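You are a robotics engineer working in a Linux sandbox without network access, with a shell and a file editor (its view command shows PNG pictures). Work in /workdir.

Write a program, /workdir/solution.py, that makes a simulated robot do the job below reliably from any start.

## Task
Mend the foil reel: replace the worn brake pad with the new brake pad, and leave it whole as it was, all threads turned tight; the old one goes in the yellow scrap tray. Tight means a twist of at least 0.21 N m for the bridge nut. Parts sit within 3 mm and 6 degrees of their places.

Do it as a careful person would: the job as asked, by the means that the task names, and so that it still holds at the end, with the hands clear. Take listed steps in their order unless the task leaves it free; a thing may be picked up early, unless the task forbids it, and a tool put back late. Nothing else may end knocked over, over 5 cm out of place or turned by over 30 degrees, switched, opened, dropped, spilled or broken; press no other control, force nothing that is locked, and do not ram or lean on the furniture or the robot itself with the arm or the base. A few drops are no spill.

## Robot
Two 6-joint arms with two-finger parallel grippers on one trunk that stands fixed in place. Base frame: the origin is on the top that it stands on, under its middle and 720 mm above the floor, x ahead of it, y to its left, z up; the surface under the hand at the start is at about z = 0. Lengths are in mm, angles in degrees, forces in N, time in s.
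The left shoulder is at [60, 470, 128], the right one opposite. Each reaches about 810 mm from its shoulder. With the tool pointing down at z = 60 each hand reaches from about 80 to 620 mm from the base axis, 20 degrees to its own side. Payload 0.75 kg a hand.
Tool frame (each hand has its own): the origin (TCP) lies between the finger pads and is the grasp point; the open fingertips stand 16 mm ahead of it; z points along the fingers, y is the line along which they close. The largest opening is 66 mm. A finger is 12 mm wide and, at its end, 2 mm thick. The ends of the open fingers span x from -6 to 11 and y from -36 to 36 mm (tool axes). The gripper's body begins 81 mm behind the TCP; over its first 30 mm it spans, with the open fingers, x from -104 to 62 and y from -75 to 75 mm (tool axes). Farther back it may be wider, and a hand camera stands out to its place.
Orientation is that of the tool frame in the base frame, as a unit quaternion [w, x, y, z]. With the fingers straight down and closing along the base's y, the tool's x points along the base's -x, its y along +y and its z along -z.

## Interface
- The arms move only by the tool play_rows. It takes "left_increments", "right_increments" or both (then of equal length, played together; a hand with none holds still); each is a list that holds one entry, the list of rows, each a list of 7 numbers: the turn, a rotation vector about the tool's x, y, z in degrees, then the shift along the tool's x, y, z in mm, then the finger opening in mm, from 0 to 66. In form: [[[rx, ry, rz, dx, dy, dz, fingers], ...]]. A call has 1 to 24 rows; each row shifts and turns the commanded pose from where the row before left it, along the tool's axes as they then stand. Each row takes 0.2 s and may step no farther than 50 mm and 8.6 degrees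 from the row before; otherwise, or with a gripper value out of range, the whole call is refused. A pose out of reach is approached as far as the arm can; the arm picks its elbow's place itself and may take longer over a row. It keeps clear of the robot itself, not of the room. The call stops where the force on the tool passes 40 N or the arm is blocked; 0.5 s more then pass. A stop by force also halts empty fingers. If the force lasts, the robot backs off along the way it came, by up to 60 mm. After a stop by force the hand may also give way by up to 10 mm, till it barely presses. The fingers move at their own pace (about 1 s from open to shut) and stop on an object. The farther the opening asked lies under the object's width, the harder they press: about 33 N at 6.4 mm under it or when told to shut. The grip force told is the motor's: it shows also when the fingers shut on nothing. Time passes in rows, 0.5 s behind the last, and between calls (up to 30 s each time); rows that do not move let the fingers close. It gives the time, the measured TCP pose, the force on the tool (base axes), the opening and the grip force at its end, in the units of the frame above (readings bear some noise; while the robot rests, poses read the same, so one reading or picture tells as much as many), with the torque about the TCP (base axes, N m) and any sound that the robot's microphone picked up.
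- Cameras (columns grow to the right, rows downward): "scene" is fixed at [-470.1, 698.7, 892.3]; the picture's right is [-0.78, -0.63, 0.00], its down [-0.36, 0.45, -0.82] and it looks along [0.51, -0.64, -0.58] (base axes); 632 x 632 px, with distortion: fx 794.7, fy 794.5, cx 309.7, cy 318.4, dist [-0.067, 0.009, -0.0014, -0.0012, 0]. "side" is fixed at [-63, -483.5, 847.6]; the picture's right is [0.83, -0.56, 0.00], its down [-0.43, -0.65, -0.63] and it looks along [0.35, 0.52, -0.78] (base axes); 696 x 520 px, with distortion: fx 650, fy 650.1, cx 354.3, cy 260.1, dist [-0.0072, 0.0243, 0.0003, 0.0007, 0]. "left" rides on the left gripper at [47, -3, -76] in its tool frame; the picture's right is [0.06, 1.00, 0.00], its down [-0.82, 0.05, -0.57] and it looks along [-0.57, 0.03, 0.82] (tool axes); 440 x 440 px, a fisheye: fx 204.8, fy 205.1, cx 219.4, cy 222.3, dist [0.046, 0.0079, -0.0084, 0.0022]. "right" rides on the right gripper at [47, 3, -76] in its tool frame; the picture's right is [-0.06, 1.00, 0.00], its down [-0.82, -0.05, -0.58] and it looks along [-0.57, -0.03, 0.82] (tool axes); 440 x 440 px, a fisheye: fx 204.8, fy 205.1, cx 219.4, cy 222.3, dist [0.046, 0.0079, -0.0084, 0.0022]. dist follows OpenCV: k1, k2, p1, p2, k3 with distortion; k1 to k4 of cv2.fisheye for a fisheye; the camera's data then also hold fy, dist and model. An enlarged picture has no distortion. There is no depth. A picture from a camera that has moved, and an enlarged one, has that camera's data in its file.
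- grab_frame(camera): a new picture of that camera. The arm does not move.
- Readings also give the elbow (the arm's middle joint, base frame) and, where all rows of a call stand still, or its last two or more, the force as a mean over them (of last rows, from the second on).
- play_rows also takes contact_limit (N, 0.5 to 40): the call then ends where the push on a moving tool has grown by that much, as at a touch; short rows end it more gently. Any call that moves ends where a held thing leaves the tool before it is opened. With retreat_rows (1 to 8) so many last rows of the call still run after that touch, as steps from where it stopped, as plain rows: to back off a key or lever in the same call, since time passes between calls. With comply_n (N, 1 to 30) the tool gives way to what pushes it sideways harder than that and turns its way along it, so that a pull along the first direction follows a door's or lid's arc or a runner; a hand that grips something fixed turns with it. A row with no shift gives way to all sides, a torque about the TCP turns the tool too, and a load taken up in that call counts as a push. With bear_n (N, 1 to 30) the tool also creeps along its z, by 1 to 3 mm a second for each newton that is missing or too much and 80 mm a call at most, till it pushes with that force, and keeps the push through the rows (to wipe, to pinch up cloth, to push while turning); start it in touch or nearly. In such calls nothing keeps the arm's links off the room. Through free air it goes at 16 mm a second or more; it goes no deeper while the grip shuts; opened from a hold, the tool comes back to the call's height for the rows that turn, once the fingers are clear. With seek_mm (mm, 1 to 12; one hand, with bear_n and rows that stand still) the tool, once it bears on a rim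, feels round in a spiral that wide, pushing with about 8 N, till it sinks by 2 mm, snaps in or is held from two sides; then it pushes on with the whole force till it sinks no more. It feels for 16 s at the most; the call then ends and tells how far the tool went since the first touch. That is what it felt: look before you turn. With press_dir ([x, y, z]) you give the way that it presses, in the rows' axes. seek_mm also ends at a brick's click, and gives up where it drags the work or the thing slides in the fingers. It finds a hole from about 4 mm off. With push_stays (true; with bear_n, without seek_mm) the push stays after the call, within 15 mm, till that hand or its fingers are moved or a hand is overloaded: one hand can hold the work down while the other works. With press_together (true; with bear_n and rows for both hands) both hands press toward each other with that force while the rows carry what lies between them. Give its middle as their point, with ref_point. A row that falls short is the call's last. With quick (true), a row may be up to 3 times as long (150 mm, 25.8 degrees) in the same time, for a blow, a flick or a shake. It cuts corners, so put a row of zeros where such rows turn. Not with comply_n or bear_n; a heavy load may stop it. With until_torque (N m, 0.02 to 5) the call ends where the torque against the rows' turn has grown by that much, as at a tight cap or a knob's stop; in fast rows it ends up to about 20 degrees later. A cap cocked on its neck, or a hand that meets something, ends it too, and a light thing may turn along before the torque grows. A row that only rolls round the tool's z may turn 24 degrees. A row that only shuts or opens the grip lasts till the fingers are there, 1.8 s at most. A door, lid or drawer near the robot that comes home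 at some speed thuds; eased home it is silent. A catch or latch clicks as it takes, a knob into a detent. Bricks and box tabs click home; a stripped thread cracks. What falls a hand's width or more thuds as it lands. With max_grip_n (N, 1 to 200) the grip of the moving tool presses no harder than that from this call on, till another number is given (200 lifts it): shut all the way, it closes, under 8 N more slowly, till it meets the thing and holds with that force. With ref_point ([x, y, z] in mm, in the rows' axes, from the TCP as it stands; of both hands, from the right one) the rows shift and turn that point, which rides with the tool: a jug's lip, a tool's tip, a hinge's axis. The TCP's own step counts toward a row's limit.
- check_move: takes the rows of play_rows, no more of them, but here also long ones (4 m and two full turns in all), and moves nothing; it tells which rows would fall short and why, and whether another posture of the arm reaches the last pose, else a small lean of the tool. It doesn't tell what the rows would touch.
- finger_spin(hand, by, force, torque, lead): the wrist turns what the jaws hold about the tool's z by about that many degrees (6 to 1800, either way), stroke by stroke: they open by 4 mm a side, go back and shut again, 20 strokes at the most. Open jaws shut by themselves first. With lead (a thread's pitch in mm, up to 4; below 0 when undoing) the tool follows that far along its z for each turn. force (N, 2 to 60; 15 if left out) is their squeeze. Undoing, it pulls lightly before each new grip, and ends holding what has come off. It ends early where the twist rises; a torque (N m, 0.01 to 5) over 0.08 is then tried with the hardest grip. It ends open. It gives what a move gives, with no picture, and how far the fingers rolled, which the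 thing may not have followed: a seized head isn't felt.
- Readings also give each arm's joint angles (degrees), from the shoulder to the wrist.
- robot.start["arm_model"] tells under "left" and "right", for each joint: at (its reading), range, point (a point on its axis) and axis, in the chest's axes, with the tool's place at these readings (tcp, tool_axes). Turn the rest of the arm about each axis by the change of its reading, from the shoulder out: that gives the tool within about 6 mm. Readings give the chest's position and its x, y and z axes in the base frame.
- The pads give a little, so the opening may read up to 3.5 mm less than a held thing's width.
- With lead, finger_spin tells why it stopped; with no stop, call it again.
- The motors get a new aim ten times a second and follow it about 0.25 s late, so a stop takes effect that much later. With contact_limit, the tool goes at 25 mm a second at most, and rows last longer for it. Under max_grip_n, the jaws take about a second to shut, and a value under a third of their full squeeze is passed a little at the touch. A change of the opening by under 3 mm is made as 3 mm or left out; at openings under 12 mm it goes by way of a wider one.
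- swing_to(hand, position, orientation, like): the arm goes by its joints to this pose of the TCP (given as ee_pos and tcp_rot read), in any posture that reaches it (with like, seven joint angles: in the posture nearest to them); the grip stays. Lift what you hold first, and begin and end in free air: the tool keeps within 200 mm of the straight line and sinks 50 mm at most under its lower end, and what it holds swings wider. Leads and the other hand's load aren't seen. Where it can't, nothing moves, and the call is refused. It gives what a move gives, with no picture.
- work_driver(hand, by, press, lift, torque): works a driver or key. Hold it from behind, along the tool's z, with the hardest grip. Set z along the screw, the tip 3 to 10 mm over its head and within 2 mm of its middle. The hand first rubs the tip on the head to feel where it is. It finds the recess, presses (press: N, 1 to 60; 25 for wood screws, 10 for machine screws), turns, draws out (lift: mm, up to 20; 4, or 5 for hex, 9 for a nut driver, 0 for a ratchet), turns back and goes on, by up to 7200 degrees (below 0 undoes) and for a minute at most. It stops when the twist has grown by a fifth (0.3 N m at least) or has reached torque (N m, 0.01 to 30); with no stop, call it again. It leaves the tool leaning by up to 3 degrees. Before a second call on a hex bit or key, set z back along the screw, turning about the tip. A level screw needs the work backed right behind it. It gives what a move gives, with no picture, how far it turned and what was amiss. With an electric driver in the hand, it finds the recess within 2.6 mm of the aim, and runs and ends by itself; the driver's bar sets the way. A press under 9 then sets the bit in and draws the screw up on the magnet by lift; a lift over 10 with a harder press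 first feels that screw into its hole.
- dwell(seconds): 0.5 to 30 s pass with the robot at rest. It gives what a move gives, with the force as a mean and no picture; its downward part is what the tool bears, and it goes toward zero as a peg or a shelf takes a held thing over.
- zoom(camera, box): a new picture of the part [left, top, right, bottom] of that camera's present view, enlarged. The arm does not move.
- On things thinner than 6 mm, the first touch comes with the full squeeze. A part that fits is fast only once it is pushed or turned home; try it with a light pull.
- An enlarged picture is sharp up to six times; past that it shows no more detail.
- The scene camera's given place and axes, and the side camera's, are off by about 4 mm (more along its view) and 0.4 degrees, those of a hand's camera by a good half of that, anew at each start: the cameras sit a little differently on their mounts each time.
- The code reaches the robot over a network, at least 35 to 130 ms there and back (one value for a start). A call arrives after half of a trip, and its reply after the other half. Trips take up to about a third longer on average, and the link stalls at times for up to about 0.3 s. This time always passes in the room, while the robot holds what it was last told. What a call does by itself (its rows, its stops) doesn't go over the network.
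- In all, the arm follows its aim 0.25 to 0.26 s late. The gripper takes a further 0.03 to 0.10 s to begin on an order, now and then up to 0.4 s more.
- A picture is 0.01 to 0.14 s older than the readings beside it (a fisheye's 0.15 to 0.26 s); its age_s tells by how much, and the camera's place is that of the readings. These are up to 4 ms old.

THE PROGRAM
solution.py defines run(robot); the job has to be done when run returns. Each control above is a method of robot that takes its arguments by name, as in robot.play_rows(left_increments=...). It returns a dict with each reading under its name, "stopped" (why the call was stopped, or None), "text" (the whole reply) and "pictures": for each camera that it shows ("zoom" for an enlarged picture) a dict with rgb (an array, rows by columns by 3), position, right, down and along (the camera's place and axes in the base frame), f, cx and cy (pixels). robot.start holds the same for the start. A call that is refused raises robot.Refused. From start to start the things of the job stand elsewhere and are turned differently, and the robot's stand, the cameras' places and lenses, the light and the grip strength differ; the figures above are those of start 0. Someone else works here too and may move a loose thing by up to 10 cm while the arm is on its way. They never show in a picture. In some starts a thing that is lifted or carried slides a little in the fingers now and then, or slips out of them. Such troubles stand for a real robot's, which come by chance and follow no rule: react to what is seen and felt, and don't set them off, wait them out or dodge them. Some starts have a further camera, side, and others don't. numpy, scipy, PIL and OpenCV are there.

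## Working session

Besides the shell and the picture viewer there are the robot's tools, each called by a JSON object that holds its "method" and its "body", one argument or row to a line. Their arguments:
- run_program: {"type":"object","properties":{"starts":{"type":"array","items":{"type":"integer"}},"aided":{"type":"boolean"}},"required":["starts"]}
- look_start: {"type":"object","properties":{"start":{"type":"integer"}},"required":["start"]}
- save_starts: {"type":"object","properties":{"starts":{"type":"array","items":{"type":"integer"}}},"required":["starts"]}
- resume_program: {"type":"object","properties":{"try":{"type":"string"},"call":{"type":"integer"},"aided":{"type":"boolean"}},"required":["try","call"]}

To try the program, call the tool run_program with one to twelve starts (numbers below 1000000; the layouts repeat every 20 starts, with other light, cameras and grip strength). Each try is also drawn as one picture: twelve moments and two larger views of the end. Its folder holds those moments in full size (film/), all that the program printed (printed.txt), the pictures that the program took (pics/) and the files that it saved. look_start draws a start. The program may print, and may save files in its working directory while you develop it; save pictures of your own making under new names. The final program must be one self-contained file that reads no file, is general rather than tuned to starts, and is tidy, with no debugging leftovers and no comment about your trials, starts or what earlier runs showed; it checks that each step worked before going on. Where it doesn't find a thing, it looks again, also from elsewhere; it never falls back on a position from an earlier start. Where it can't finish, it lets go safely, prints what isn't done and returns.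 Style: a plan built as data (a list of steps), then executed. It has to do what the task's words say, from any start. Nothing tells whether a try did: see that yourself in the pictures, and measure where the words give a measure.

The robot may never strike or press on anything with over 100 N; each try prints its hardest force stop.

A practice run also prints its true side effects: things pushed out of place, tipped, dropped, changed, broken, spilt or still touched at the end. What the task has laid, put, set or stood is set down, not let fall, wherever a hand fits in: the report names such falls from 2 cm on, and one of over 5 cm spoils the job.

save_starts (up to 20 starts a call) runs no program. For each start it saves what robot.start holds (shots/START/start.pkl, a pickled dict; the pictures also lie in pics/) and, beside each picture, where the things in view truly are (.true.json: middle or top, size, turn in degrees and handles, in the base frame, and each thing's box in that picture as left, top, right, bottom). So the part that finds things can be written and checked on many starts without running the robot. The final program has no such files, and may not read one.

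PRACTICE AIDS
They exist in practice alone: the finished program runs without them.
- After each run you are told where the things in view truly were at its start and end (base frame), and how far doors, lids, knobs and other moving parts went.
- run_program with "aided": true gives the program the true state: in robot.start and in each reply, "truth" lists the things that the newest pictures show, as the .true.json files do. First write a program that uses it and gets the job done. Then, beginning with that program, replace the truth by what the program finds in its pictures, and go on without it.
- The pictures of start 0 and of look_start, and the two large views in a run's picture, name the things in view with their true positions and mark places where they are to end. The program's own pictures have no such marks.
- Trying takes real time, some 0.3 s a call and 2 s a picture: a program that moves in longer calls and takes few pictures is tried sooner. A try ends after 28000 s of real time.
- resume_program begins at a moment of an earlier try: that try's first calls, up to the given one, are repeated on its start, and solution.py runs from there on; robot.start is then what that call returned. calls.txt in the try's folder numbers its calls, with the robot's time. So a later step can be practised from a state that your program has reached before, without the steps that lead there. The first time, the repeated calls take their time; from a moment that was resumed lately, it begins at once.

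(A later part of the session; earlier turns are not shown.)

```bash
cd /workdir; cat dev/src/c_models.py; cat dev/h.py
```

```text
# ---------------------------------------------------------------- the hand and the things

MOUNTS = {'left': twist([46.891, -2.791, -75.288, -28.084, -26.437, 83.679]),
          'right': twist([46.853, 2.216, -75.648, -26.884, -28.538, 90.251])}
FULL_OPEN = 66


def finger_edges(opening):
    shape = Shape()
    A, B, inner, outer = np.array([[8.6, .13, 16.55], [-1.4, -.08, 15.95], [-24.6, 6.5, -48.4], [15.1, 19.1, -19.4]])
    for side in (-1, 1):
        def on(p):
            return p * [1, side, 1] + [0, side * opening / 2, 0]
        shape.line(on(.85 * A + .15 * B), on(.85 * B + .15 * A), (0, side, 0), 'dark', 1)
        shape.line(on(.97 * B + .03 * inner), on(inner), (0, side, 0), 'dark', 2)
        shape.line(on(.97 * A + .03 * outer + [0, .5, 0]), on(.8 * outer + .2 * A), (-1, 0, 0), 'dark', 2)
    return shape


BLADE = np.array([[8.6, 0, 16.5], [-1.4, 0, 16], [8.6, 1.5, 16.5], [-1.4, 1.5, 16], [-28, 7.5, -56], [-28, 27.5, -56],
                  [19, 6, -38], [19, 27.5, -38], [19, 7.5, -70], [19, 27.5, -70], [-20, 8, -70], [-20, 27.5, -70]])
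KNUCKLE = np.array([[x, y, z] for y in (7, 27.5) for x, z in ((18, -36), (26, -42), (28, -50), (24, -57), (10, -50))])


FINGER = np.vstack([BLADE, KNUCKLE])
HAND_BODY = (corners((-14, -75, -83), (12, 75, -74)),                                                 # rail
             mirrored([(x, y, z) for x, y in ((-31, 20), (-21, 75), (20, 75), (37, 20)) for z in (-83.5, -104)]),
             np.vstack([apply(MOUNTS['left'], corners((-8, -8, -17), (8, 8, 0))) * [1, 0, 1] + [0, y, 0]
                        for y in (-11, 11)]),                                                          # camera
             mirrored([(x, 23, z) for x, z in ((-30, -106), (-104, -98), (-116, -122), (-78, -143), (-30, -138))]),
             np.vstack([ring(0, 0, 40, z, 8) for z in (-104, -150, -190, -228)]))                      # wrist
FINGERTIP = 16
PADS = frame((0, 0, FINGERTIP - 3))  # where a held part pivots


def headroom(tool):
    """The height of the lowest point of the hand's body."""
    return apply(tool, np.vstack(HAND_BODY))[:, 2].min()


def tipped(hold, angle):
    """The hold on a part that has turned between the pads."""
    return PADS @ frame(turn=(0, angle, 0)) @ inv(PADS) @ hold


def fingers(opening, *pieces):
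    return [P * [1, side, 1] + [0, side * opening / 2, 0] for side in (-1, 1) for P in pieces]


@functools.lru_cache(None)
def finger_solids(opening):
    return [hull(P) for P in fingers(opening, BLADE, KNUCKLE)] + [box((-25, -75, -100), (22, 75, -71))]


@functools.lru_cache(None)
def hand_shape(opening):
    shape, pieces = Shape(), fingers(opening, FINGER) + list(HAND_BODY)
    shape.balls, shape.solids = [as_balls(P) for P in pieces], [hull(P) for P in pieces]
    return shape


# The reel's frame stands on the table under the spindle, with y along the bridge.
STUD_Y, STUD_TOP, SPINDLE_TOP, NUT_HOME, NUT_LOOSE, THREAD_PITCH = 80, 135.5, 121, 122, 129.5, 1.25


def stand_shape():
    """What stays of the reel when all loose parts are off: plate, label, bolts, rollers, posts, spindle."""
    shape = Shape().rectangle(-50.3, 50.3, 108.5, 7.5, 'blue').rectangle(-46.3, -32.7, 26.4, 8, 'light', 2.5, 1)
    for side in (-1, 1):
        for x in (-39.3, 39.3):
            shape.rim(5.4, 10, 'unblue', at=(x, side * 97.4))
        roller, post = (37.9, side * 66.1), (0, side * STUD_Y)
        shape.drum(6.8, 30, 83.6, 'light', roller).rim(6.8, 83.6, 'light', at=roller).drum(3, 83.6, 88, at=roller)
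        shape.drum(7, 10, 112, 'any', post).drum(4, 112, STUD_TOP, at=post)
    return shape.block(50.3, 108.5, -1, 7.5).drum(23, 7, 18).drum(5, 18, 108).drum(3.7, 104, SPINDLE_TOP)


def whole_reel():
    shape = stand_shape()
    for side in (-1, 1):
        at = (0, side * STUD_Y)
        shape.drum(13.5, 122, 135, at=at).rim(13.5, 135, 'dark', at=at).rim(13.5, 122, 'dark', at=at)
    shape.rectangle(-15, 15, 95, 122, 'any', 4).rim(5.7, 122, 'light', True).block(15, 95, 112, 122)
    return shape.drum(27, 32, 82).drum(29, 27, 32).drum(29, 82, 86).rim(29.4, 85.2, 'red')


def leaflet_shape():
    shape, foot, top, half = Shape(), np.array([-96.5, 0, 2]), np.array([46, 0, 264]), np.array([0, 210, 0])
    shape.line(foot - half, foot + half, unit(top - foot), 'light', 8)
    for side in (-1, 1):
        shape.line(foot + side * half, top + side * half, (0, -side, 0), 'light', 8)
    shape.line(top - half, top + half, unit(foot - top), 'light', 12)
    shape.balls.append(as_balls(np.vstack(shape.marks)[:, :3]))
    shape.solids.append(hull(mirrored([foot + half, top + half, (-96.5, 210, -1), (96.5, 210, -1)])))
    return shape


def tray_shape():
    shape = Shape().rectangle(-50, 50, 60, 28, 'yellow', 4, 9)
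    shape.balls.append(as_balls(np.vstack(Shape().rectangle(-48, 48, 58, 26, 'any', 5).marks)[:, :3], 2))
    return shape


class Thing:
    """Something on the table. A search for it goes by its outline, in steps of the given length and over
    the given yaws, and counts so many views as witnesses. Its footprint is a rectangle (half) grown by radius."""

    def __init__(self, name, shape, outline, step, yaws=(0,), half=(0, 0), radius=0, margin=4, witnesses=2):
        self.name, self.shape, self.outline, self.step, self.yaws = name, shape, outline, step, np.array(yaws, float)
        self.half, self.radius, self.margin, self.witnesses = np.array(half), radius, margin, witnesses
        self.pose = self.where = None  # where is 'reel', 'table', 'tray' or 'hand', or None while it is not known
        self.height, self.dropped = 0, False
        self.lie, self.forms = np.eye(4), []  # its pose over the floor; the things that it may look like when toppled

    @property
    def toppled(self):
        return self.pose is not None and tilt_of(self.pose) > 60

    def middle(self, pose):
        return apply(pose, (0, 0, self.height / 2))[:2]

    def looks(self):
        return self.forms[0].shape if self.toppled else self.shape

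    def distance(self, xy):
        local = (xy - self.pose[:2, 3]) @ self.pose[:2, :2]
        return np.linalg.norm(np.maximum(np.abs(local) - self.half, 0), axis=-1) - self.radius


def fixtures():
    reel = Thing('reel', whole_reel(), Shape().rectangle(-50, 50, 108, 7.5, 'blue'), 12, range(-90, 90, 10), (50, 108),
                 witnesses=1)
    leaflet = Thing('leaflet', leaflet_shape(), leaflet_shape(), 18, range(-64, 65, 8), (96, 210), margin=10)
    return reel, leaflet, Thing('scrap tray', tray_shape(), tray_shape(), 10, range(-90, 90, 15), (50, 60))


def cant_cost(cant):
    return abs(cant) + cant ** 2 / 2


class Lean(collections.namedtuple('Lean', 'pitch yaw cant offset skew', defaults=(0, 0, 0, 0))):
    """How a hand stands to the part that it holds. offset is its distance from the middle, toward the wrist;
    skew is how far it is from closing square across a toppled part."""

    def effort(self):
        return abs(self.pitch) / 3 + cant_cost(self.cant) + (self.offset / 15) ** 2 + 3 * abs(self.skew) ** .5


class Part(Thing):
    """A loose part of the reel, with its origin under its middle. seat is its place in the reel's frame, mouth the
    height of the tip that it slides onto, width what the fingers span, grip their tips' height over its bottom."""

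    spins, resting_yaws, cants = sorted(range(-180, 180, 10), key=abs), (0,), (0,)
    leans = [Lean(0)] + [Lean(way * pitch) for pitch in (8, 14, 17, 21, 26, 32, 38, 45, 52) for way in (1, -1)]

    def __init__(self, name, shape, outline, radius, height, seat, width, grip, mouth=SPINDLE_TOP, spare=16):
        super().__init__(name, shape, outline, max(3, radius / 5), radius=radius)
        self.height, self.seat, self.grip, self.mouth, self.spare = height, frame(seat), grip, mouth, spare
        self.widths = [width]
        self.hold = None  # its pose in the frame of the tool that holds it
        self.silhouette = self.waist = self.tilts = None

    def may_topple(self, silhouette, waist, rest, tilts):
        """It can also come to rest at the tilt rest, and is then gripped at the height waist on its axis.
        On its way back upright it may be let go at any of tilts."""
        self.silhouette, self.waist, self.tilts = silhouette, waist, tilts
        self.widths += [2 * r for _, r, z0, z1, _ in silhouette.walls if z0 < waist < z1]
        turn = 1 if rest == 180 else 180 if self.reversible else 360
        self.forms = [Thing(self.name, silhouette, silhouette, self.step, range(0, turn, 20))]
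        self.forms[0].lie = self.lying(rest)
        return self

    @property
    def reversible(self):
        """Whether it looks the same either way up."""
        return self.waist == self.height / 2

    @property
    def width(self):
        return self.widths[int(self.toppled)]

    @property
    def least_width(self):
        return min(self.width, self.height) if self.toppled and self.reversible else self.width

    @property
    def open(self):
        return min(FULL_OPEN, self.width + self.spare)

    def lying(self, tilt):
        """Its pose when it touches the floor at that tilt, with its middle over the origin."""
        T = frame(turn=(0, tilt, 0)) @ frame((0, 0, -self.height / 2))
        return raised(T, -min(apply(T, (r, 0, z))[2] for _, r, *ends, _ in self.silhouette.walls for z in ends))

    def overturned(self, pose):
        return pose @ frame((0, 0, self.height), (0, 180, 0))

    def hold_for(self, lean):
        if self.toppled:
            lie = self.lying(tilt_of(self.pose))
            tool = downward(apply(lie, (0, 0, self.waist)), lean.yaw + lean.skew) @ frame(turn=(0, lean.pitch, 0))
            depth = 6 - 4 * (tool[:3, 2] @ lie[:3, 2]) ** 2
            return inv(tool @ frame((-3, 0, depth - FINGERTIP))) @ lie
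        lowest = 5 * abs(np.sin(np.radians(lean.pitch))) + self.width / 2 * abs(np.sin(np.radians(lean.cant)))
        tips = rot((0, 0, lean.yaw)) @ [lean.offset, 0, self.grip + lowest]
        tool = downward(tips, lean.yaw) @ frame(turn=(lean.cant, 0, 0)) @ frame(turn=(0, lean.pitch, 0))
        return inv(tool @ frame((0 if isinstance(self, Nut) else -1.5, 0, -FINGERTIP)))

    def leans_at(self, start):
        """Over a toppled part the hand leans toward its top. A small one can be pinched by its ends."""
        if not self.toppled:
            return self.leans
        skews = (0,) if tilt_of(start) > 150 else (0, 20, -20) + (70, -70, 90, -90) * (self.height < 20)
        leans = [Lean(way * pitch, 90 - 90 * way, skew=skew)
                 for pitch in (0, 14, 26, 33, 40, 45, 50, 55) for way in (1, -1) for skew in skews]
        return sorted(leans, key=Lean.effort)

    def landing(self, hold):
        """The hold to reckon with for setting it down: however it hangs, the hand must stay above the table."""
        holds = (tipped(hold, angle) for angle in sorted(range(-90, 91), key=abs))
        hold = next((hold for hold in holds if headroom(inv(hold)) > 18), hold)
        tips = apply(inv(hold), np.vstack(fingers(self.open, FINGER)))[:, 2].min()
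        return hold @ frame((0, 0, min(0, tips)))


class Bar(Part):
    """Its holes have play enough for it to go on and off canted about its length, where no hand gets it level."""

    spins, resting_yaws, cants = (0,), range(-180, 180, 30), (0, 2, -2, 4, -4, 5.5, -5.5)

    def __init__(self):
        outline = Shape().rectangle(-15, 15, 95, 10, 'any', 4)
        shape = Shape().rectangle(-15, 15, 95, 10, 'any', 4).block(15, 95, 0, 10).rim(5.7, 10, 'any', True)
        for side in (-1, 1):
            shape.rim(4.6, 10, 'any', True, (0, side * STUD_Y))
        super().__init__('bridge bar', shape, outline, radius=15, height=10,
                         seat=(0, 0, 112), width=30, grip=1.5, mouth=STUD_TOP, spare=20)
        self.half, self.step, self.yaws = np.array([0, 80]), 7, np.arange(-90., 90, 6)

    def leans_at(self, start):
        """Off its studs it comes best when it is held near its middle; there the hand may stand more canted."""
        pitches, cants, offsets = (0, 12, -12, 24, -24, 36, 42), self.cants + (7, -7, 8.5, -8.5, 10, -10), (0, 15)
        if start[2, 3] < 50:
            pitches, cants, offsets = pitches + (48,), (0,), (0, 25, 38, 50)
        leans = itertools.product(pitches, (90, -90), cants, offsets)
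        return sorted((Lean(*lean) for lean in leans if lean[0] > 30 or not lean[3]), key=Lean.effort)


class Nut(Part):
    """Its seat rises and sinks with the turns that it is given."""

    def __init__(self, name, side):
        shape = Shape().drum(13.25, 0, 12.7).rim(13.35, 12.7, 'any').rim(13.35, 0, 'dark').rim(4.4, 12.7, 'any', True)
        super().__init__(name, shape, Shape().rim(14, 6, 'dark'), radius=14, height=13,
                         seat=(0, side * STUD_Y, NUT_HOME), width=28, grip=5, mouth=STUD_TOP, spare=14)
        self.may_topple(Silhouette(4.4, (13.5, 0, 13, 'dark')), 6.5, 90, (0, 25, 45, 90, 100))


def pad(name, tone):
    shape = Shape().drum(25, 0, 9).rim(25, 9, 'any').rim(25, 0, tone).rim(5.75, 9, 'any', True)
    return Part(name, shape, Shape().rim(25, 5, tone), radius=25, height=9, seat=(0, 0, 18), width=50, grip=2, spare=9)


def all_parts():
    hub = Shape().drum(29, 0, 5).drum(12, 5, 52).rim(29.1, 5, 'any').rim(12, 51.5, 'any').rim(5.6, 53, 'light', True)
    roll = Shape().drum(27, 0, 50).rim(27, 50, 'any').rim(27, 0, 'warm').rim(12.55, 50, 'light', True)
    flange = Shape().drum(29, 0, 4).drum(14, 4, 14).rim(29.1, 4, 'red').rim(13.9, 14, 'any').rim(5.6, 14, 'red', True)
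    spring = Shape().drum(9.4, 0, 15).rim(9.4, 15, 'green').rim(9.4, 0, 'green').rim(5.5, 15, 'green', True)
    parts = [
        pad('worn pad', 'any'), pad('new pad', 'warm'), Bar(), Nut('left nut', 1), Nut('right nut', -1),
        Part('hub', hub, Shape().rim(29, 5, 'any'), radius=29, height=53, seat=(0, 0, 27), width=24, grip=30)
        .may_topple(Silhouette(5.6, (29, 0, 5, 'any'), (12, 5, 52, 'any')), 40, 110, (0, 20, 35)),
        Part('foil roll', roll, Shape().rim(27, 50, 'warm'), radius=27, height=50, seat=(0, 0, 32), width=54, grip=30,
             mouth=80).may_topple(Silhouette(12.55, (27, 0, 50, 'warm')), 25, 90, (0, 12, 24)),
        Part('flange', flange, Shape().rim(29, 4, 'red'), radius=29, height=14, seat=(0, 0, 82), width=28, grip=6.5)
        .may_topple(Silhouette(5.6, (29, 0, 4, 'red'), (14, 4, 14, 'any')), 2, 180, (66, 72, 76)),
        Part('spring', spring, Shape().rim(9.5, 9, 'green'), radius=9.5, height=15, seat=(0, 0, 96), width=19, grip=4)
        .may_topple(Silhouette(5.5, (9.4, 0, 15, 'green')), 7.5, 90, (0, 15, 30)),
    ]
    return {part.name: part for part in parts}
# development harness: call counting, logging, checkpoints
import sys,pickle,os,time,json
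import numpy as np,cv2
np.set_printoptions(precision=2,suppress=True,linewidth=200)
class Tap:
    def __init__(s,robot,n=0): s._r=robot; s.n=n; s.start=robot.start; s.Refused=robot.Refused; s.pic=None; s.truth=robot.start.get('truth'); s.f=open('tap.txt','w')
    def __getattr__(s,k):
        if k.startswith('_'): raise AttributeError(k)
        def call(**a):
            try: r=getattr(s._r,k)(**a)
            except s._r.Refused as e:
                s.n+=1; s.f.write(f'== {s.n} {k} REFUSED {e}\n'); raise
            s.n+=1
            s.f.write(f'== {s.n} {k} { {x:(y if not x.endswith("increments") else len(y[0])) for x,y in a.items()} } stopped={r["stopped"]}\n{r["text"]}\n'); s.f.flush()
            if r.get('truth'): s.truth=r['truth']
            if r.get('pictures'): s.pic=list(r['pictures'].values())[0]
            return r
        return call
class P(pickle.Pickler):
    def persistent_id(s,o): return 'robot' if isinstance(o,Tap) else None
def save(tap,name,obj):
    with open(f'ck_{name}.pkl','wb') as f: P(f).dump((tap.n,obj))
    open('checkpoints.txt','a').write(f'{name} call {tap.n}\n')
def load(tap,path):
    class U(pickle.Unpickler):
        def persistent_load(s,i): return tap
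    n,obj=U(open(path,'rb')).load()
    if tap is not None: tap.n=n
    return obj
def draw(view,fits,k=2,raw=None):
    from lib import apply
    im=cv2.resize(np.clip(view.rgb,0,255).astype(np.uint8),None,fx=k,fy=k,interpolation=cv2.INTER_CUBIC)
    for f in fits:
        if f is None or not f.count: continue
        uv=view.project(apply(f.seen,f.points)) if hasattr(f,'seen') else view.pixels(apply(f.pose,f.points))
        for u,p in zip(uv,f.matches):
            cv2.circle(im,tuple(int(x) for x in ((u+.5)*k-.5)*8),6,(0,255,0) if p>.5 else (255,0,255),-1,cv2.LINE_AA,3)
    return im
def montage(ims,cols,name):
    ims=list(ims); H=max(i.shape[0] for i in ims); W=max(i.shape[1] for i in ims)
    ims=[cv2.copyMakeBorder(i,0,H-i.shape[0],0,W-i.shape[1],0) for i in ims]
    while len(ims)%cols: ims.append(np.zeros_like(ims[0]))
    cv2.imwrite(name,np.vstack([np.hstack(ims[i:i+cols]) for i in range(0,len(ims),cols)])[:,:,::-1])
def brief(r,h):
    return f"t={r['time_s']} stop={r['stopped']} F={r[h+'_force']} T={r[h+'_ft_torque']} open={r[h+'_opening']} gf={r[h+'_gripper_force']} q={r[h+'_joint angles']} "+' | '.join(l for l in r['text'].split('\n') if not l.startswith(('left_','right_','time_s','chest')) and 'joints allow' not in l)
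```

```bash
cd /workdir; cat dev/src/d_arm.py
```

```text
# ---------------------------------------------------------------- an arm that learns its own errors

class Chain:
    """Kinematics of one arm by its joint readings."""

    def __init__(self, model, chest):
        self.used = [i for i, axis in enumerate(model['axis']) if np.linalg.norm(axis) > .5]
        self.q0 = np.array(model['at'])[self.used]
        self.limits = np.array(model['range'])[self.used]
        self.axes = unit(np.array(model['axis'])[self.used]) @ chest[:3, :3].T
        self.points = apply(chest, np.array(model['point'])[self.used])
        self.tool = chest @ frame(model['tcp'], rotvec(np.array(model['tool_axes']).T))
        self.shoulder, elbow, wrist = self.points[[1, 2, 4]]
        self.wrist = apply(inv(self.tool), wrist)
        self.span = np.linalg.norm(elbow - self.shoulder) + np.linalg.norm(wrist - elbow)

    def forward(self, q):
        """The tool's pose, its Jacobian and a point on each joint's axis."""
        T, M, axes, points = np.eye(4), np.eye(4), np.empty((6, 3)), np.empty((6, 3))
        for j, (axis, point) in enumerate(zip(self.axes, self.points)):
            axes[j], points[j] = T[:3, :3] @ axis, T[:3, :3] @ point + T[:3, 3]
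            M[:3, :3] = rot(axis * (q[j] - self.q0[j]))
            M[:3, 3] = point - M[:3, :3] @ point
            T = T @ M
        T = T @ self.tool
        return T, np.vstack([np.radians(np.cross(axes, T[:3, 3] - points)).T, axes.T]), points

    def inverse(self, goal, q):
        """Joint angles near q that give the pose, or None."""
        for _ in range(25):
            T, J, _ = self.forward(q)
            miss = gap(goal, T)
            if np.abs(miss).max() < .005:
                return q
            d = np.linalg.solve(J.T @ J + 1e-4 * np.eye(6), J.T @ miss)
            q = q + d * min(1, 25 / np.abs(d).max())
        return None


class Arm:
    """Poses are true ones. The errors of the readings are learnt from pictures of the reel:
    an offset for each joint, a misplaced foot, and a rest at the tool that fades as the arm moves on."""

    SLACK = np.array([.27, .62, .35, .05, .08, .4])   # how far a joint's aim must lead before the joint follows
    GIVE = np.array([1.33, .22, .25, 5.5, 1.55, 5.5])   # how far each joint yields to a N m
    TRIFLE = np.array([.07, .08, .15, 0, 0, .2])      # joint errors not worth turning back for
    SPARE = np.array([1, 3, 14, 5, 3, 5])             # what a plan leaves free before each joint's limit
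    WAIST_STOP = 76.                                  # farther in, the arm meets the robot's body
    WRIST_STOP = 10.                                  # straighter, the wrist may flip over
    REST = spread(.6, .6, .6, .2, .2, .2)

    def __init__(self, robot, side):
        self.robot, self.side, self.sign = robot, side, 1 if side == 'left' else -1
        start = robot.start
        chest = frame(start['chest position'], rotvec(np.array(start['chest axes']).T))
        self.chain = Chain(start['arm_model'][side], chest)
        self.low, self.high = self.chain.limits[:, 0] + [3, 3, 12, 3, 3, 3], self.chain.limits[:, 1] - 3
        self.high[0], self.low[4] = self.WAIST_STOP, self.WRIST_STOP
        self.mount = MOUNTS[side]
        self.errors = np.zeros(18)
        self.doubt = spread(1.5, 1, 1.5, 3.5, 3.5, 3.5, 8, 8, 3, 1, .5, 1, .6, .6, .6, .2, .2, .2)
        self.grip, self.load, self.q = FULL_OPEN, None, None
        self.read(start)
        self.aim, self.trail = self.q.copy(), np.zeros(6)
        self.home = self.joints_for(downward((240, self.sign * 390, 220), -30 * self.sign))

    # -- where the arm is

    def read(self, reply):
        self.reply = reply
        w, x, y, z = reply[self.side + '_tcp_rot']
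        told = frame(reply[self.side + '_ee_pos'], Rotation.from_quat([x, y, z, w]).as_rotvec(degrees=True))
        self.opening = reply[self.side + '_opening']
        self.take_place(told, np.array(reply[self.side + '_joint angles'])[self.chain.used])

    def take_place(self, told, near):
        q = self.chain.inverse(told, near)
        q = near if q is None else q
        if self.q is not None:
            way = gap(told, self.chain.forward(self.q)[0])
            keep = np.exp(-np.linalg.norm(way[:3]) / 150 - np.linalg.norm(way[3:]) / 60)
            fade = np.r_[np.ones(12), np.full(6, keep)]
            self.errors, self.doubt = self.errors * fade, self.doubt * np.outer(fade, fade)
            self.doubt[12:, 12:] += (1 - keep ** 2) * self.REST
        self.q = q

    def pose_at(self, q):
        return twist(self.errors[6:12]) @ self.chain.forward(q + self.errors[:6])[0] @ twist(self.errors[12:])

    @property
    def pose(self):
        return self.pose_at(self.q)

    @property
    def away(self):
        return np.abs(self.q - self.home).max() > 5

    def waist_for(self, goal):
        """The first joint's angle for a pose, and the wrist's distance from the shoulder."""
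        out = apply(inv(twist(self.errors[6:12])) @ goal, self.chain.wrist) - self.chain.shoulder
        return np.degrees(np.arctan2(-self.sign * out[1], out[0])) - self.errors[0], np.linalg.norm(out)

    def may_reach(self, goal):
        waist, distance = self.waist_for(goal)
        return waist < self.WAIST_STOP and distance < self.chain.span - 4

    def joints_for(self, goal, near=None, spare=0):
        """The readings at which the tool truly stands at goal, or None if it can't."""
        waist = self.waist_for(goal)[0]
        seed = np.array([waist, 0, 80, 0, 100, waist + self.sign * yaw_of(goal)]) if near is None else near
        on_chain = inv(twist(self.errors[6:12])) @ goal @ inv(twist(self.errors[12:]))
        q = self.chain.inverse(on_chain, seed + self.errors[:6])
        if q is None:
            return None
        q = wrapped(q - self.errors[:6]) if near is None else q - self.errors[:6]
        return q if self.leeway(q) > spare else None

    def leeway(self, q):
        """How far the joints are from their limits, in units of SPARE."""
        return (np.minimum(q - self.low, self.high - q) / self.SPARE).min()

    def forearm(self, q):
        elbow, wrist = apply(twist(self.errors[6:12]), self.chain.forward(q + self.errors[:6])[2][[2, 4]])
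        return as_balls(np.linspace(elbow, wrist, 8), 38)

    def torque_about(self, point):
        """The torque on the tool about the vertical through point."""
        lever = (self.pose[:3, 3] - point) / 1000
        return self.reply[self.side + '_ft_torque'][2] + np.cross(lever, self.reply[self.side + '_force'])[2]

    # -- looking

    def look(self):
        time.sleep(.25)  # the picture is older than the readings
        view = View(self.robot.grab_frame(camera=self.side)['pictures'][self.side])
        self.take_place(view.pose @ inv(MOUNTS[self.side]), self.q)
        view.pose = self.pose @ self.mount
        view.blinds = view.own_blinds = moved(finger_solids(round(self.opening)), inv(self.mount))
        A = self.sensitivity(view.pose)
        view.doubt = A @ self.doubt @ A.T
        return view

    def find_mount(self):
        """Find the camera's place on the hand from the fingers in its picture; tells whether they showed."""
        view = self.look()
        view.pose, view.blinds = MOUNTS[self.side], []
        to_tool = carry_over(view.pose)
        fit = Fit(view, finger_edges(self.opening), np.eye(4), to_tool @ spread(2.5, 2.5, 2.5, .2, .2, .2) @ to_tool.T,
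                  ((16, 8), (8, 3), (3, .9)))
        log('mount', self.side, fit.support, untwist(fit.pose))  #D
        if fit.support > .5:
            self.mount = inv(fit.pose) @ view.pose
        return fit.support > .5

    def sensitivity(self, place):
        """How a thing that truly stands at place seems to move, in its own axes, with each error."""
        T, J, _ = self.chain.forward(self.q + self.errors[:6])
        about_tool = carry_over(frame(T[:3, 3])) @ J
        return -carry_over(inv(place)) @ np.hstack([about_tool, np.eye(6), carry_over(T)])

    def learn(self, view, shape, place):
        """Fit a shape whose place is known, and learn from where it seems to be; tells whether it showed."""
        A = self.sensitivity(place)
        on_camera = carry_over(inv(place) @ view.pose)
        doubt = A @ self.doubt @ A.T + on_camera @ spread(.15, .15, .25, .05, .05, .05) @ on_camera.T
        if doubt[0, 0] + doubt[1, 1] > 6 ** 2:
            guesses = [shifted(place, (x, y, 0)) for x in (0, -20, 20) for y in (0, -20, 20)]
            fit = max((Fit(view, shape, guess, doubt, WIDE) for guess in guesses), key=lambda fit: fit.support)
        else:
            fit = Fit(view, shape, place, doubt, NEAR)
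        note(view, fit, 'learn', self.side, untwist(inv(place) @ fit.pose))  #D
        if fit.support < .45 or fit.count < 30:
            return False
        gain = self.doubt @ A.T @ np.linalg.inv(doubt)
        self.errors = self.errors + gain @ untwist(inv(place) @ fit.pose)
        self.doubt = self.doubt - gain @ (doubt - np.linalg.inv(np.linalg.inv(doubt) + fit.knowledge)) @ gain.T
        view.pose, view.doubt = self.pose @ self.mount, PLACED_CAMERA
        return True

    def see_load(self, view):
        """Find anew how the held part sits between the fingers."""
        part = self.load
        if not self.holds(part):
            raise Trouble(f'the {part.name} has left the fingers')
        view.blinds, A = view.own_blinds, carry_over(inv(part.hold) @ PADS)
        doubt = A @ spread(2, .6, 2, .5, 2.5, .5) @ A.T
        fit = Fit(view, part.looks(), self.pose @ part.hold, doubt, NEAR)
        slid = max((Fit(view, part.looks(), self.pose @ tipped(part.hold, angle), 9 * doubt, WIDE)
                    for angle in (0, -7, 7) if not angle or fit.support < .6), key=lambda fit: fit.support)
        fit = slid if slid.support > fit.support + .06 else fit
        note(view, fit, 'load', part.name, untwist(inv(part.hold) @ inv(self.pose) @ fit.pose), untwist(fit.pose), truly(part))  #D
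        if fit.support > .4:
            part.hold = inv(self.pose) @ fit.pose

    # -- moving

    def rows_to(self, aims):
        rows, T = [], self.chain.forward(self.aim)[0]
        for aim in aims:
            for step in between(T, self.chain.forward(aim)[0], 45, 8):
                d = untwist(inv(T) @ step)
                rows.append([*map(float, d[3:]), *map(float, d[:3]), float(self.grip)])
                T = step
        return rows

    def play(self, rows, aim, free, **options):
        """Play rows that end at the joint aim; tells whether they ran through or were ended by until_torque.
        In free air, learn by how much the joints trail their aim."""
        for i in range(0, len(rows), 24):
            self.read(self.robot.play_rows(**{self.side + '_increments': [rows[i:i + 24]]}, **options))
            stop = self.reply['stopped']
            if stop:
                self.aim = self.q
                if 'torque grew' in stop:
                    return False
                raise Trouble(f'the {self.side} arm was {stop.split(";")[0]}')
            if 'out of reach' in self.reply['text']:
                self.aim = self.q + self.trail
                raise Trouble(f'the {self.side} arm fell short')
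        self.aim = aim
        if free:
            self.trail = np.clip(self.trail, aim - self.q - self.SLACK, aim - self.q + self.SLACK)
        return True

    def run_joints(self, path, free=True, **options):
        """Lead the joints through the angles in path, taking up their slack at each turning back."""
        aims, q = [], self.q
        slack = np.clip(self.aim - self.q - self.trail, -self.SLACK, self.SLACK)
        for goal in path:
            wanted = np.sign(goal - q) * self.SLACK
            goes = (np.abs(goal - q) > self.TRIFLE) | (np.abs(wanted - slack) < .15)
            q, slack = np.where(goes, goal, q), np.where(goes, wanted, slack)
            aims.append(np.minimum(q + self.trail + slack, [self.WAIST_STOP + .35] + 5 * [180]))
        return self.play(self.rows_to(aims), aims[-1], free, **options)

    def move(self, *goals, step=12, **options):
        """Go along straight lines, by step in each row."""
        path, q, T = [], self.q, self.pose
        for goal in goals:
            for pose in between(T, goal, step, 7):
                q = self.joints_for(pose, q, -.6)
                if q is None:
                    raise Trouble(f'the {self.side} arm cannot reach {goal[:3, 3].round()}')
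                path.append(q)
            T = goal
        return self.run_joints(path, **options)

    def swing(self, stations, step=30):
        """The joint angles, row by row, on straight lines in joint space through stations."""
        path = [stations[0]]
        for a, b in zip(stations, stations[1:]):
            speed = np.array([self.chain.forward(q)[1] @ (b - a) for q in (a, (a + b) / 2, b)])
            rows = np.linalg.norm(speed.reshape(3, 2, 3), axis=2) / [step, 7]
            path += list(np.linspace(a, b, int(np.ceil(rows.max())) + 1)[1:])
        return path

    def drawn_up(self, q, lift, fold=0):
        """q with the shoulder lifted and the elbow folded, the tool leaning as before where it can."""
        return np.clip(q + [0, -lift, fold, 0, lift - fold, 0], self.low, self.high)

    def detours(self, goal):
        """Joint angles by way of which the arm might get to goal, the plainest first."""
        for lift in ((5, 0), (10, 0), (17, 0), (26, 0), (20, 25), (36, 0), (40, 40)):
            yield from (self.drawn_up(q, *lift) for q in (self.q, goal))
        yield self.drawn_up(self.home, 10)
        chance = np.random.default_rng(0)
        for _ in range(80):
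            yield self.drawn_up(self.q + chance.random(6) * (goal - self.q), *chance.uniform((0, -20), (50, 45)))
            for q in (self.q, goal):
                yield self.drawn_up(q + chance.normal(0, (4, 0, 0, 5, 5, 15)), *chance.uniform((0, -5), (12, 12)))

    def settle(self, goal, tolerance, tries):
        """Nudge the tool till it rests at goal. What counts most is where its load then stands in plan."""
        hold, lever = (self.load.hold, self.load.half.max() + 10) if self.load else (np.eye(4), 40)
        weights = np.array([1, 1, .25 if self.load else .5, .6, .6, np.radians(lever)])
        for attempt in range(tries + 1):
            miss = gap(goal @ hold, self.pose @ hold) * weights
            size = max(np.linalg.norm(miss[:3]), np.linalg.norm(miss[3:]))
            trace(self, attempt, miss / weights, size)  #D
            if size < tolerance + .03 * attempt or attempt == tries:
                return
            to_load = carry_over(frame(-self.pose[:3, :3] @ hold[:3, 3]))
            J = to_load @ self.chain.forward(self.q + self.errors[:6])[1] * weights[:, None]
            d = np.linalg.solve(J.T @ J + .05 * np.eye(6), J.T @ miss)
            taken_up = np.abs(np.sign(d) * self.SLACK - (self.aim - self.q - self.trail)) < .15
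            J = J * ((np.abs(d) > self.TRIFLE) | taken_up)
            self.run_joints([self.q + .8 * np.linalg.solve(J.T @ J + .05 * np.eye(6), J.T @ miss)])

    def brace(self, weight):
        """Let the joints' aim lead by what they will yield to a weight (N), so that it does not pull the hand aside."""
        levers = np.degrees(self.chain.forward(self.q)[1][2]) / 1000
        self.trail = self.trail + self.GIVE * levers * weight

    def ease(self):
        """Stop pressing on what the tool has met."""
        self.run_joints([self.q], free=False)

    def roll(self, angle, rise, pace, **options):
        """Turn the last joint alone, anticlockwise as seen from above, while the hand rises."""
        n = int(abs(angle) / pace) + 1
        goal = self.chain.forward(self.aim)[0] @ frame((0, 0, -rise), (0, 0, -angle))
        aim = self.chain.inverse(goal, self.aim + [0, 0, 0, 0, 0, self.sign * angle])
        row = [0, 0, float(-angle / n), 0, 0, float(-rise / n), float(self.grip)]
        return self.play([row] * n, aim, False, **options)

        if opening != self.grip:
            self.grip = opening
            self.play([[0, 0, 0, 0, 0, 0, float(opening)]], self.aim, False, max_grip_n=200)

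    def holds(self, part):
        return self.grip < part.width and part.least_width - 4.5 < self.opening < part.width + 3

    def clamp(self, part):
        self.set_grip(part.least_width - (6.5 if part.least_width < 20 else 9))
        log('clamp', part.name, self.opening, self.reply[self.side + '_gripper_force'])  #D
        if not self.holds(part):
            raise Trouble(f'the fingers do not hold the {part.name}')
```

```bash
cd /workdir/dev; cat tp.py; echo ------; cat tt.py; echo -----; cat ed.py; ls ../runs | tail -40; awk 'length>120 && !/#D$/ {print FILENAME": "FNR": "length}' src/*.py
```

```text
# offline planner test on the true layouts
from lf import *
import lib,time
class R: Refused=KeyError
def setup(s):
    r=R(); r.start=start(s); d=truth(s); job=Job(r); b=job.bench
    for th,n in ((b.reel,'bridge bar'),(b.leaflet,'leaflet'),(b.tray,'yellow scrap tray'),(b.parts['new pad'],'new brake pad')):
        th.pose,th.where=tpose(d[n]),'table'
    for p in b.parts.values():
        if p.name!='new pad': p.pose,p.where=b.seat(p),'reel'
    for a in job.arms: a.q=a.home.copy()
    return job
def go(job,arm,q):
    n=0
    for o in job.arms:
        if o is not arm and o.away: n+=len(job.bench.way(o,o.home)); o.q=o.home.copy()
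    n+=len(job.bench.way(arm,q)); arm.q=q.copy(); return n
def desc(st): return f'{st.arm.side[0]} c{st.cost:4.1f} yaw{yaw_of(st.tool):5.0f} pitch{np.degrees(np.arcsin(st.tool[2,0])):4.0f} roll{np.degrees(np.arcsin(st.tool[2,1])):3.0f} at({st.place[0,3]:.0f},{st.place[1,3]:.0f},{yaw_of(st.place):.0f})'
def sim(s,job=None,out=print):
    job=job or setup(s); b=job.bench; T0=time.process_time()
    for step in PLAN[1:-1]:
        t=time.process_time(); part=b.parts[step[1]]; msg=f'{s:2d} {" ".join(step):26s}'
        try:
            if step[0]=='tighten' or (isinstance(part,Nut) and part.where=='reel'):
                sw=b.sweep(part); st=sw[-1 if step[0]=='tighten' else 0]; n=go(job,st.arm,st.hover); msg+=f' sweep {10*len(sw)-10} {desc(st)} r{n}'
                if step[0]=='tighten': part.seat[2,3]=NUT_HOME; part.pose=b.seat(part); out(msg+f' {time.process_time()-t:.1f}s'); continue
                part.seat[2,3]=NUT_LOOSE; st=sw[-1]; arm=st.arm; arm.q=st.hover; arm.load,part.where,part.hold=part,'hand',inv(st.tool)@st.place
            goal=step[2]
            while part.where!=goal:
                if part.where!='hand':
                    st=b.taking(part,part.pose,b.places(part,goal,part.pose)) or b.taking(part,part.pose,b.relay(part,goal))
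                    arm=st.arm; arm.grip=arm.opening=part.open; n=go(job,arm,st.hover); msg+=f' take {desc(st)} r{n}'
                    arm.load,part.where,part.hold=part,'hand',inv(st.tool)@part.pose
                    if isinstance(part,Bar): lean=min(part.leans_at(part.pose),key=lambda l:np.abs(part.hold_for(l)-part.hold).max()); part.hold=part.hold_for(lean._replace(cant=0)); msg+=f' {tuple(lean)}'
                arm.grip,arm.opening=part.width-9,part.width; where=goal
                where,st=b.setting(arm,part,goal); msg+=' RELAY'*(where!=goal)
                n=go(job,arm,st.hover); msg+=f' | put {desc(st)} r{n}'+(f' cant{untwist(st.place)[4]:.0f} q0 {st.hover[0]:.1f}' if isinstance(part,Bar) else '')
                arm.load,part.pose,part.where=None,st.place,where; arm.grip=arm.opening=part.open
        except Trouble as e:
            out(msg+' FAIL '+str(e)); return False
        out(msg+f' {time.process_time()-t:.1f}s')
    out(f'{s} total {time.process_time()-T0:.0f}s'); return True
if __name__=='__main__':
    for s in map(int,sys.argv[1:]): sim(s)
------
# offline test of turning toppled parts upright
from tp import *
import collections
def trial(s,name,rng,out=print):
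    job=setup(s); b=job.bench
    upto=[i for i,st in enumerate(PLAN) if st[1:2]==(name,)][0]
    save=lib.PLAN; import tp; tp.PLAN=save[:upto]+[None]; sim(s,job,lambda *a:None); tp.PLAN=save
    part=b.parts[name]; form=part.forms[0]
    if isinstance(part,Nut) and rng.random()<.5:
        part.pose=part.overturned(upright(b.seat(part),NUT_HOME)); msg='stud'
    else:
        part.dropped=True; part.where=None; sp=b.spots(part,b.reel.pose[:2,3]-(120,220),b.reel.pose[:2,3]+(120,220))
        d=b.reel.distance(sp[:,:2]); sp=sp[((d>part.radius+4)|((d<=0)&(part.radius<15)&(np.abs(sp[:,:2]-b.reel.pose[:2,3]).max(1)>40)&(np.abs(sp[:,0]-b.reel.pose[0,3])>20)))&(d<90)&(b.tray.distance(sp[:,:2])>part.radius)&(b.leaflet.distance(sp[:,:2])>part.radius)]
        p=sp[rng.integers(len(sp))]; part.pose=frame(p,(0,0,rng.uniform(0,360)))@form.lie; msg=f'{p.round()} d{b.reel.distance(p[:2]):.0f}'
    part.where='astray'; msg=f'{s:2d} {name:9s} {msg:26s}'; t=time.process_time()
    try:
      for n in range(6):
        if not part.toppled: break
        pl=b.places(part,'table',part.pose); st=b.taking(part,part.pose,pl)
        if not st and part.reversible: part.pose=part.overturned(part.pose); st=b.taking(part,part.pose,pl); msg+=' swap'
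        if not st: raise Trouble('no stance')
        arm=st.arm; arm.grip=arm.opening=part.open; go(job,arm,st.hover); msg+=f' | {tilt_of(part.pose):.0f} {arm.side[0]} c{st.cost:.0f} p{180-tilt_of(st.tool):.0f} h{headroom(st.tool):.0f}'
        arm.load,part.where,part.hold=part,'hand',inv(st.tool)@st.place
        arm.grip,arm.opening=part.width-9,part.width
        _,st=b.setting(arm,part,'table'); go(job,arm,st.hover); tl=tilt_of(st.place); msg+=f' > {tl:.0f} p{180-tilt_of(st.tool):.0f} h{headroom(st.tool):.0f}'
        arm.load=None; part.pose=st.place if tl>80 else upright(st.place,0); part.where='astray'; arm.grip=arm.opening=part.open
        if 95<tl<105: part.pose=frame((*st.place[:2,3],0),(0,0,yaw_of(st.place)))@form.lie
      else: msg+=' LOOP'
    except Trouble as e: msg+=' FAIL '+str(e)
    out(msg+f' {time.process_time()-t:.0f}s')
if __name__=='__main__':
    for s in map(int,sys.argv[2:]):
        rng=np.random.default_rng(s)
        for name in sys.argv[1].split(','): trial(s,name,rng)
-----
def sub(f,a,b,n=1):
    p='/workdir/dev/src/'+f; s=open(p).read()
    assert s.count(a)==n,(f,a,s.count(a)); open(p,'w').write(s.replace(a,b))
def cut(f,a,b,new):
    p='/workdir/dev/src/'+f; s=open(p).read()
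    assert s.count(a)==1,(f,a,s.count(a)); i=s.index(a); j=s.index(b,i+1) if b else len(s)
    open(p,'w').write(s[:i]+new+s[j:])
031_start142
032_start142
033_start162
033_start171
033_start174
033_start175
033_start176
033_start179
034_start179
035_start179
036_start179
037_start179
038_start179
039_start179
040_start199
041_start201
041_start202
041_start203
041_start204
041_start205
041_start206
041_start207
041_start208
041_start209
041_start210
041_start215
041_start219
042_start220
042_start222
042_start227
042_start231
042_start232
042_start233
042_start234
042_start235
042_start236
042_start237
042_start238
042_start239
043_start238
src/e_plan.py: 165: 121
```

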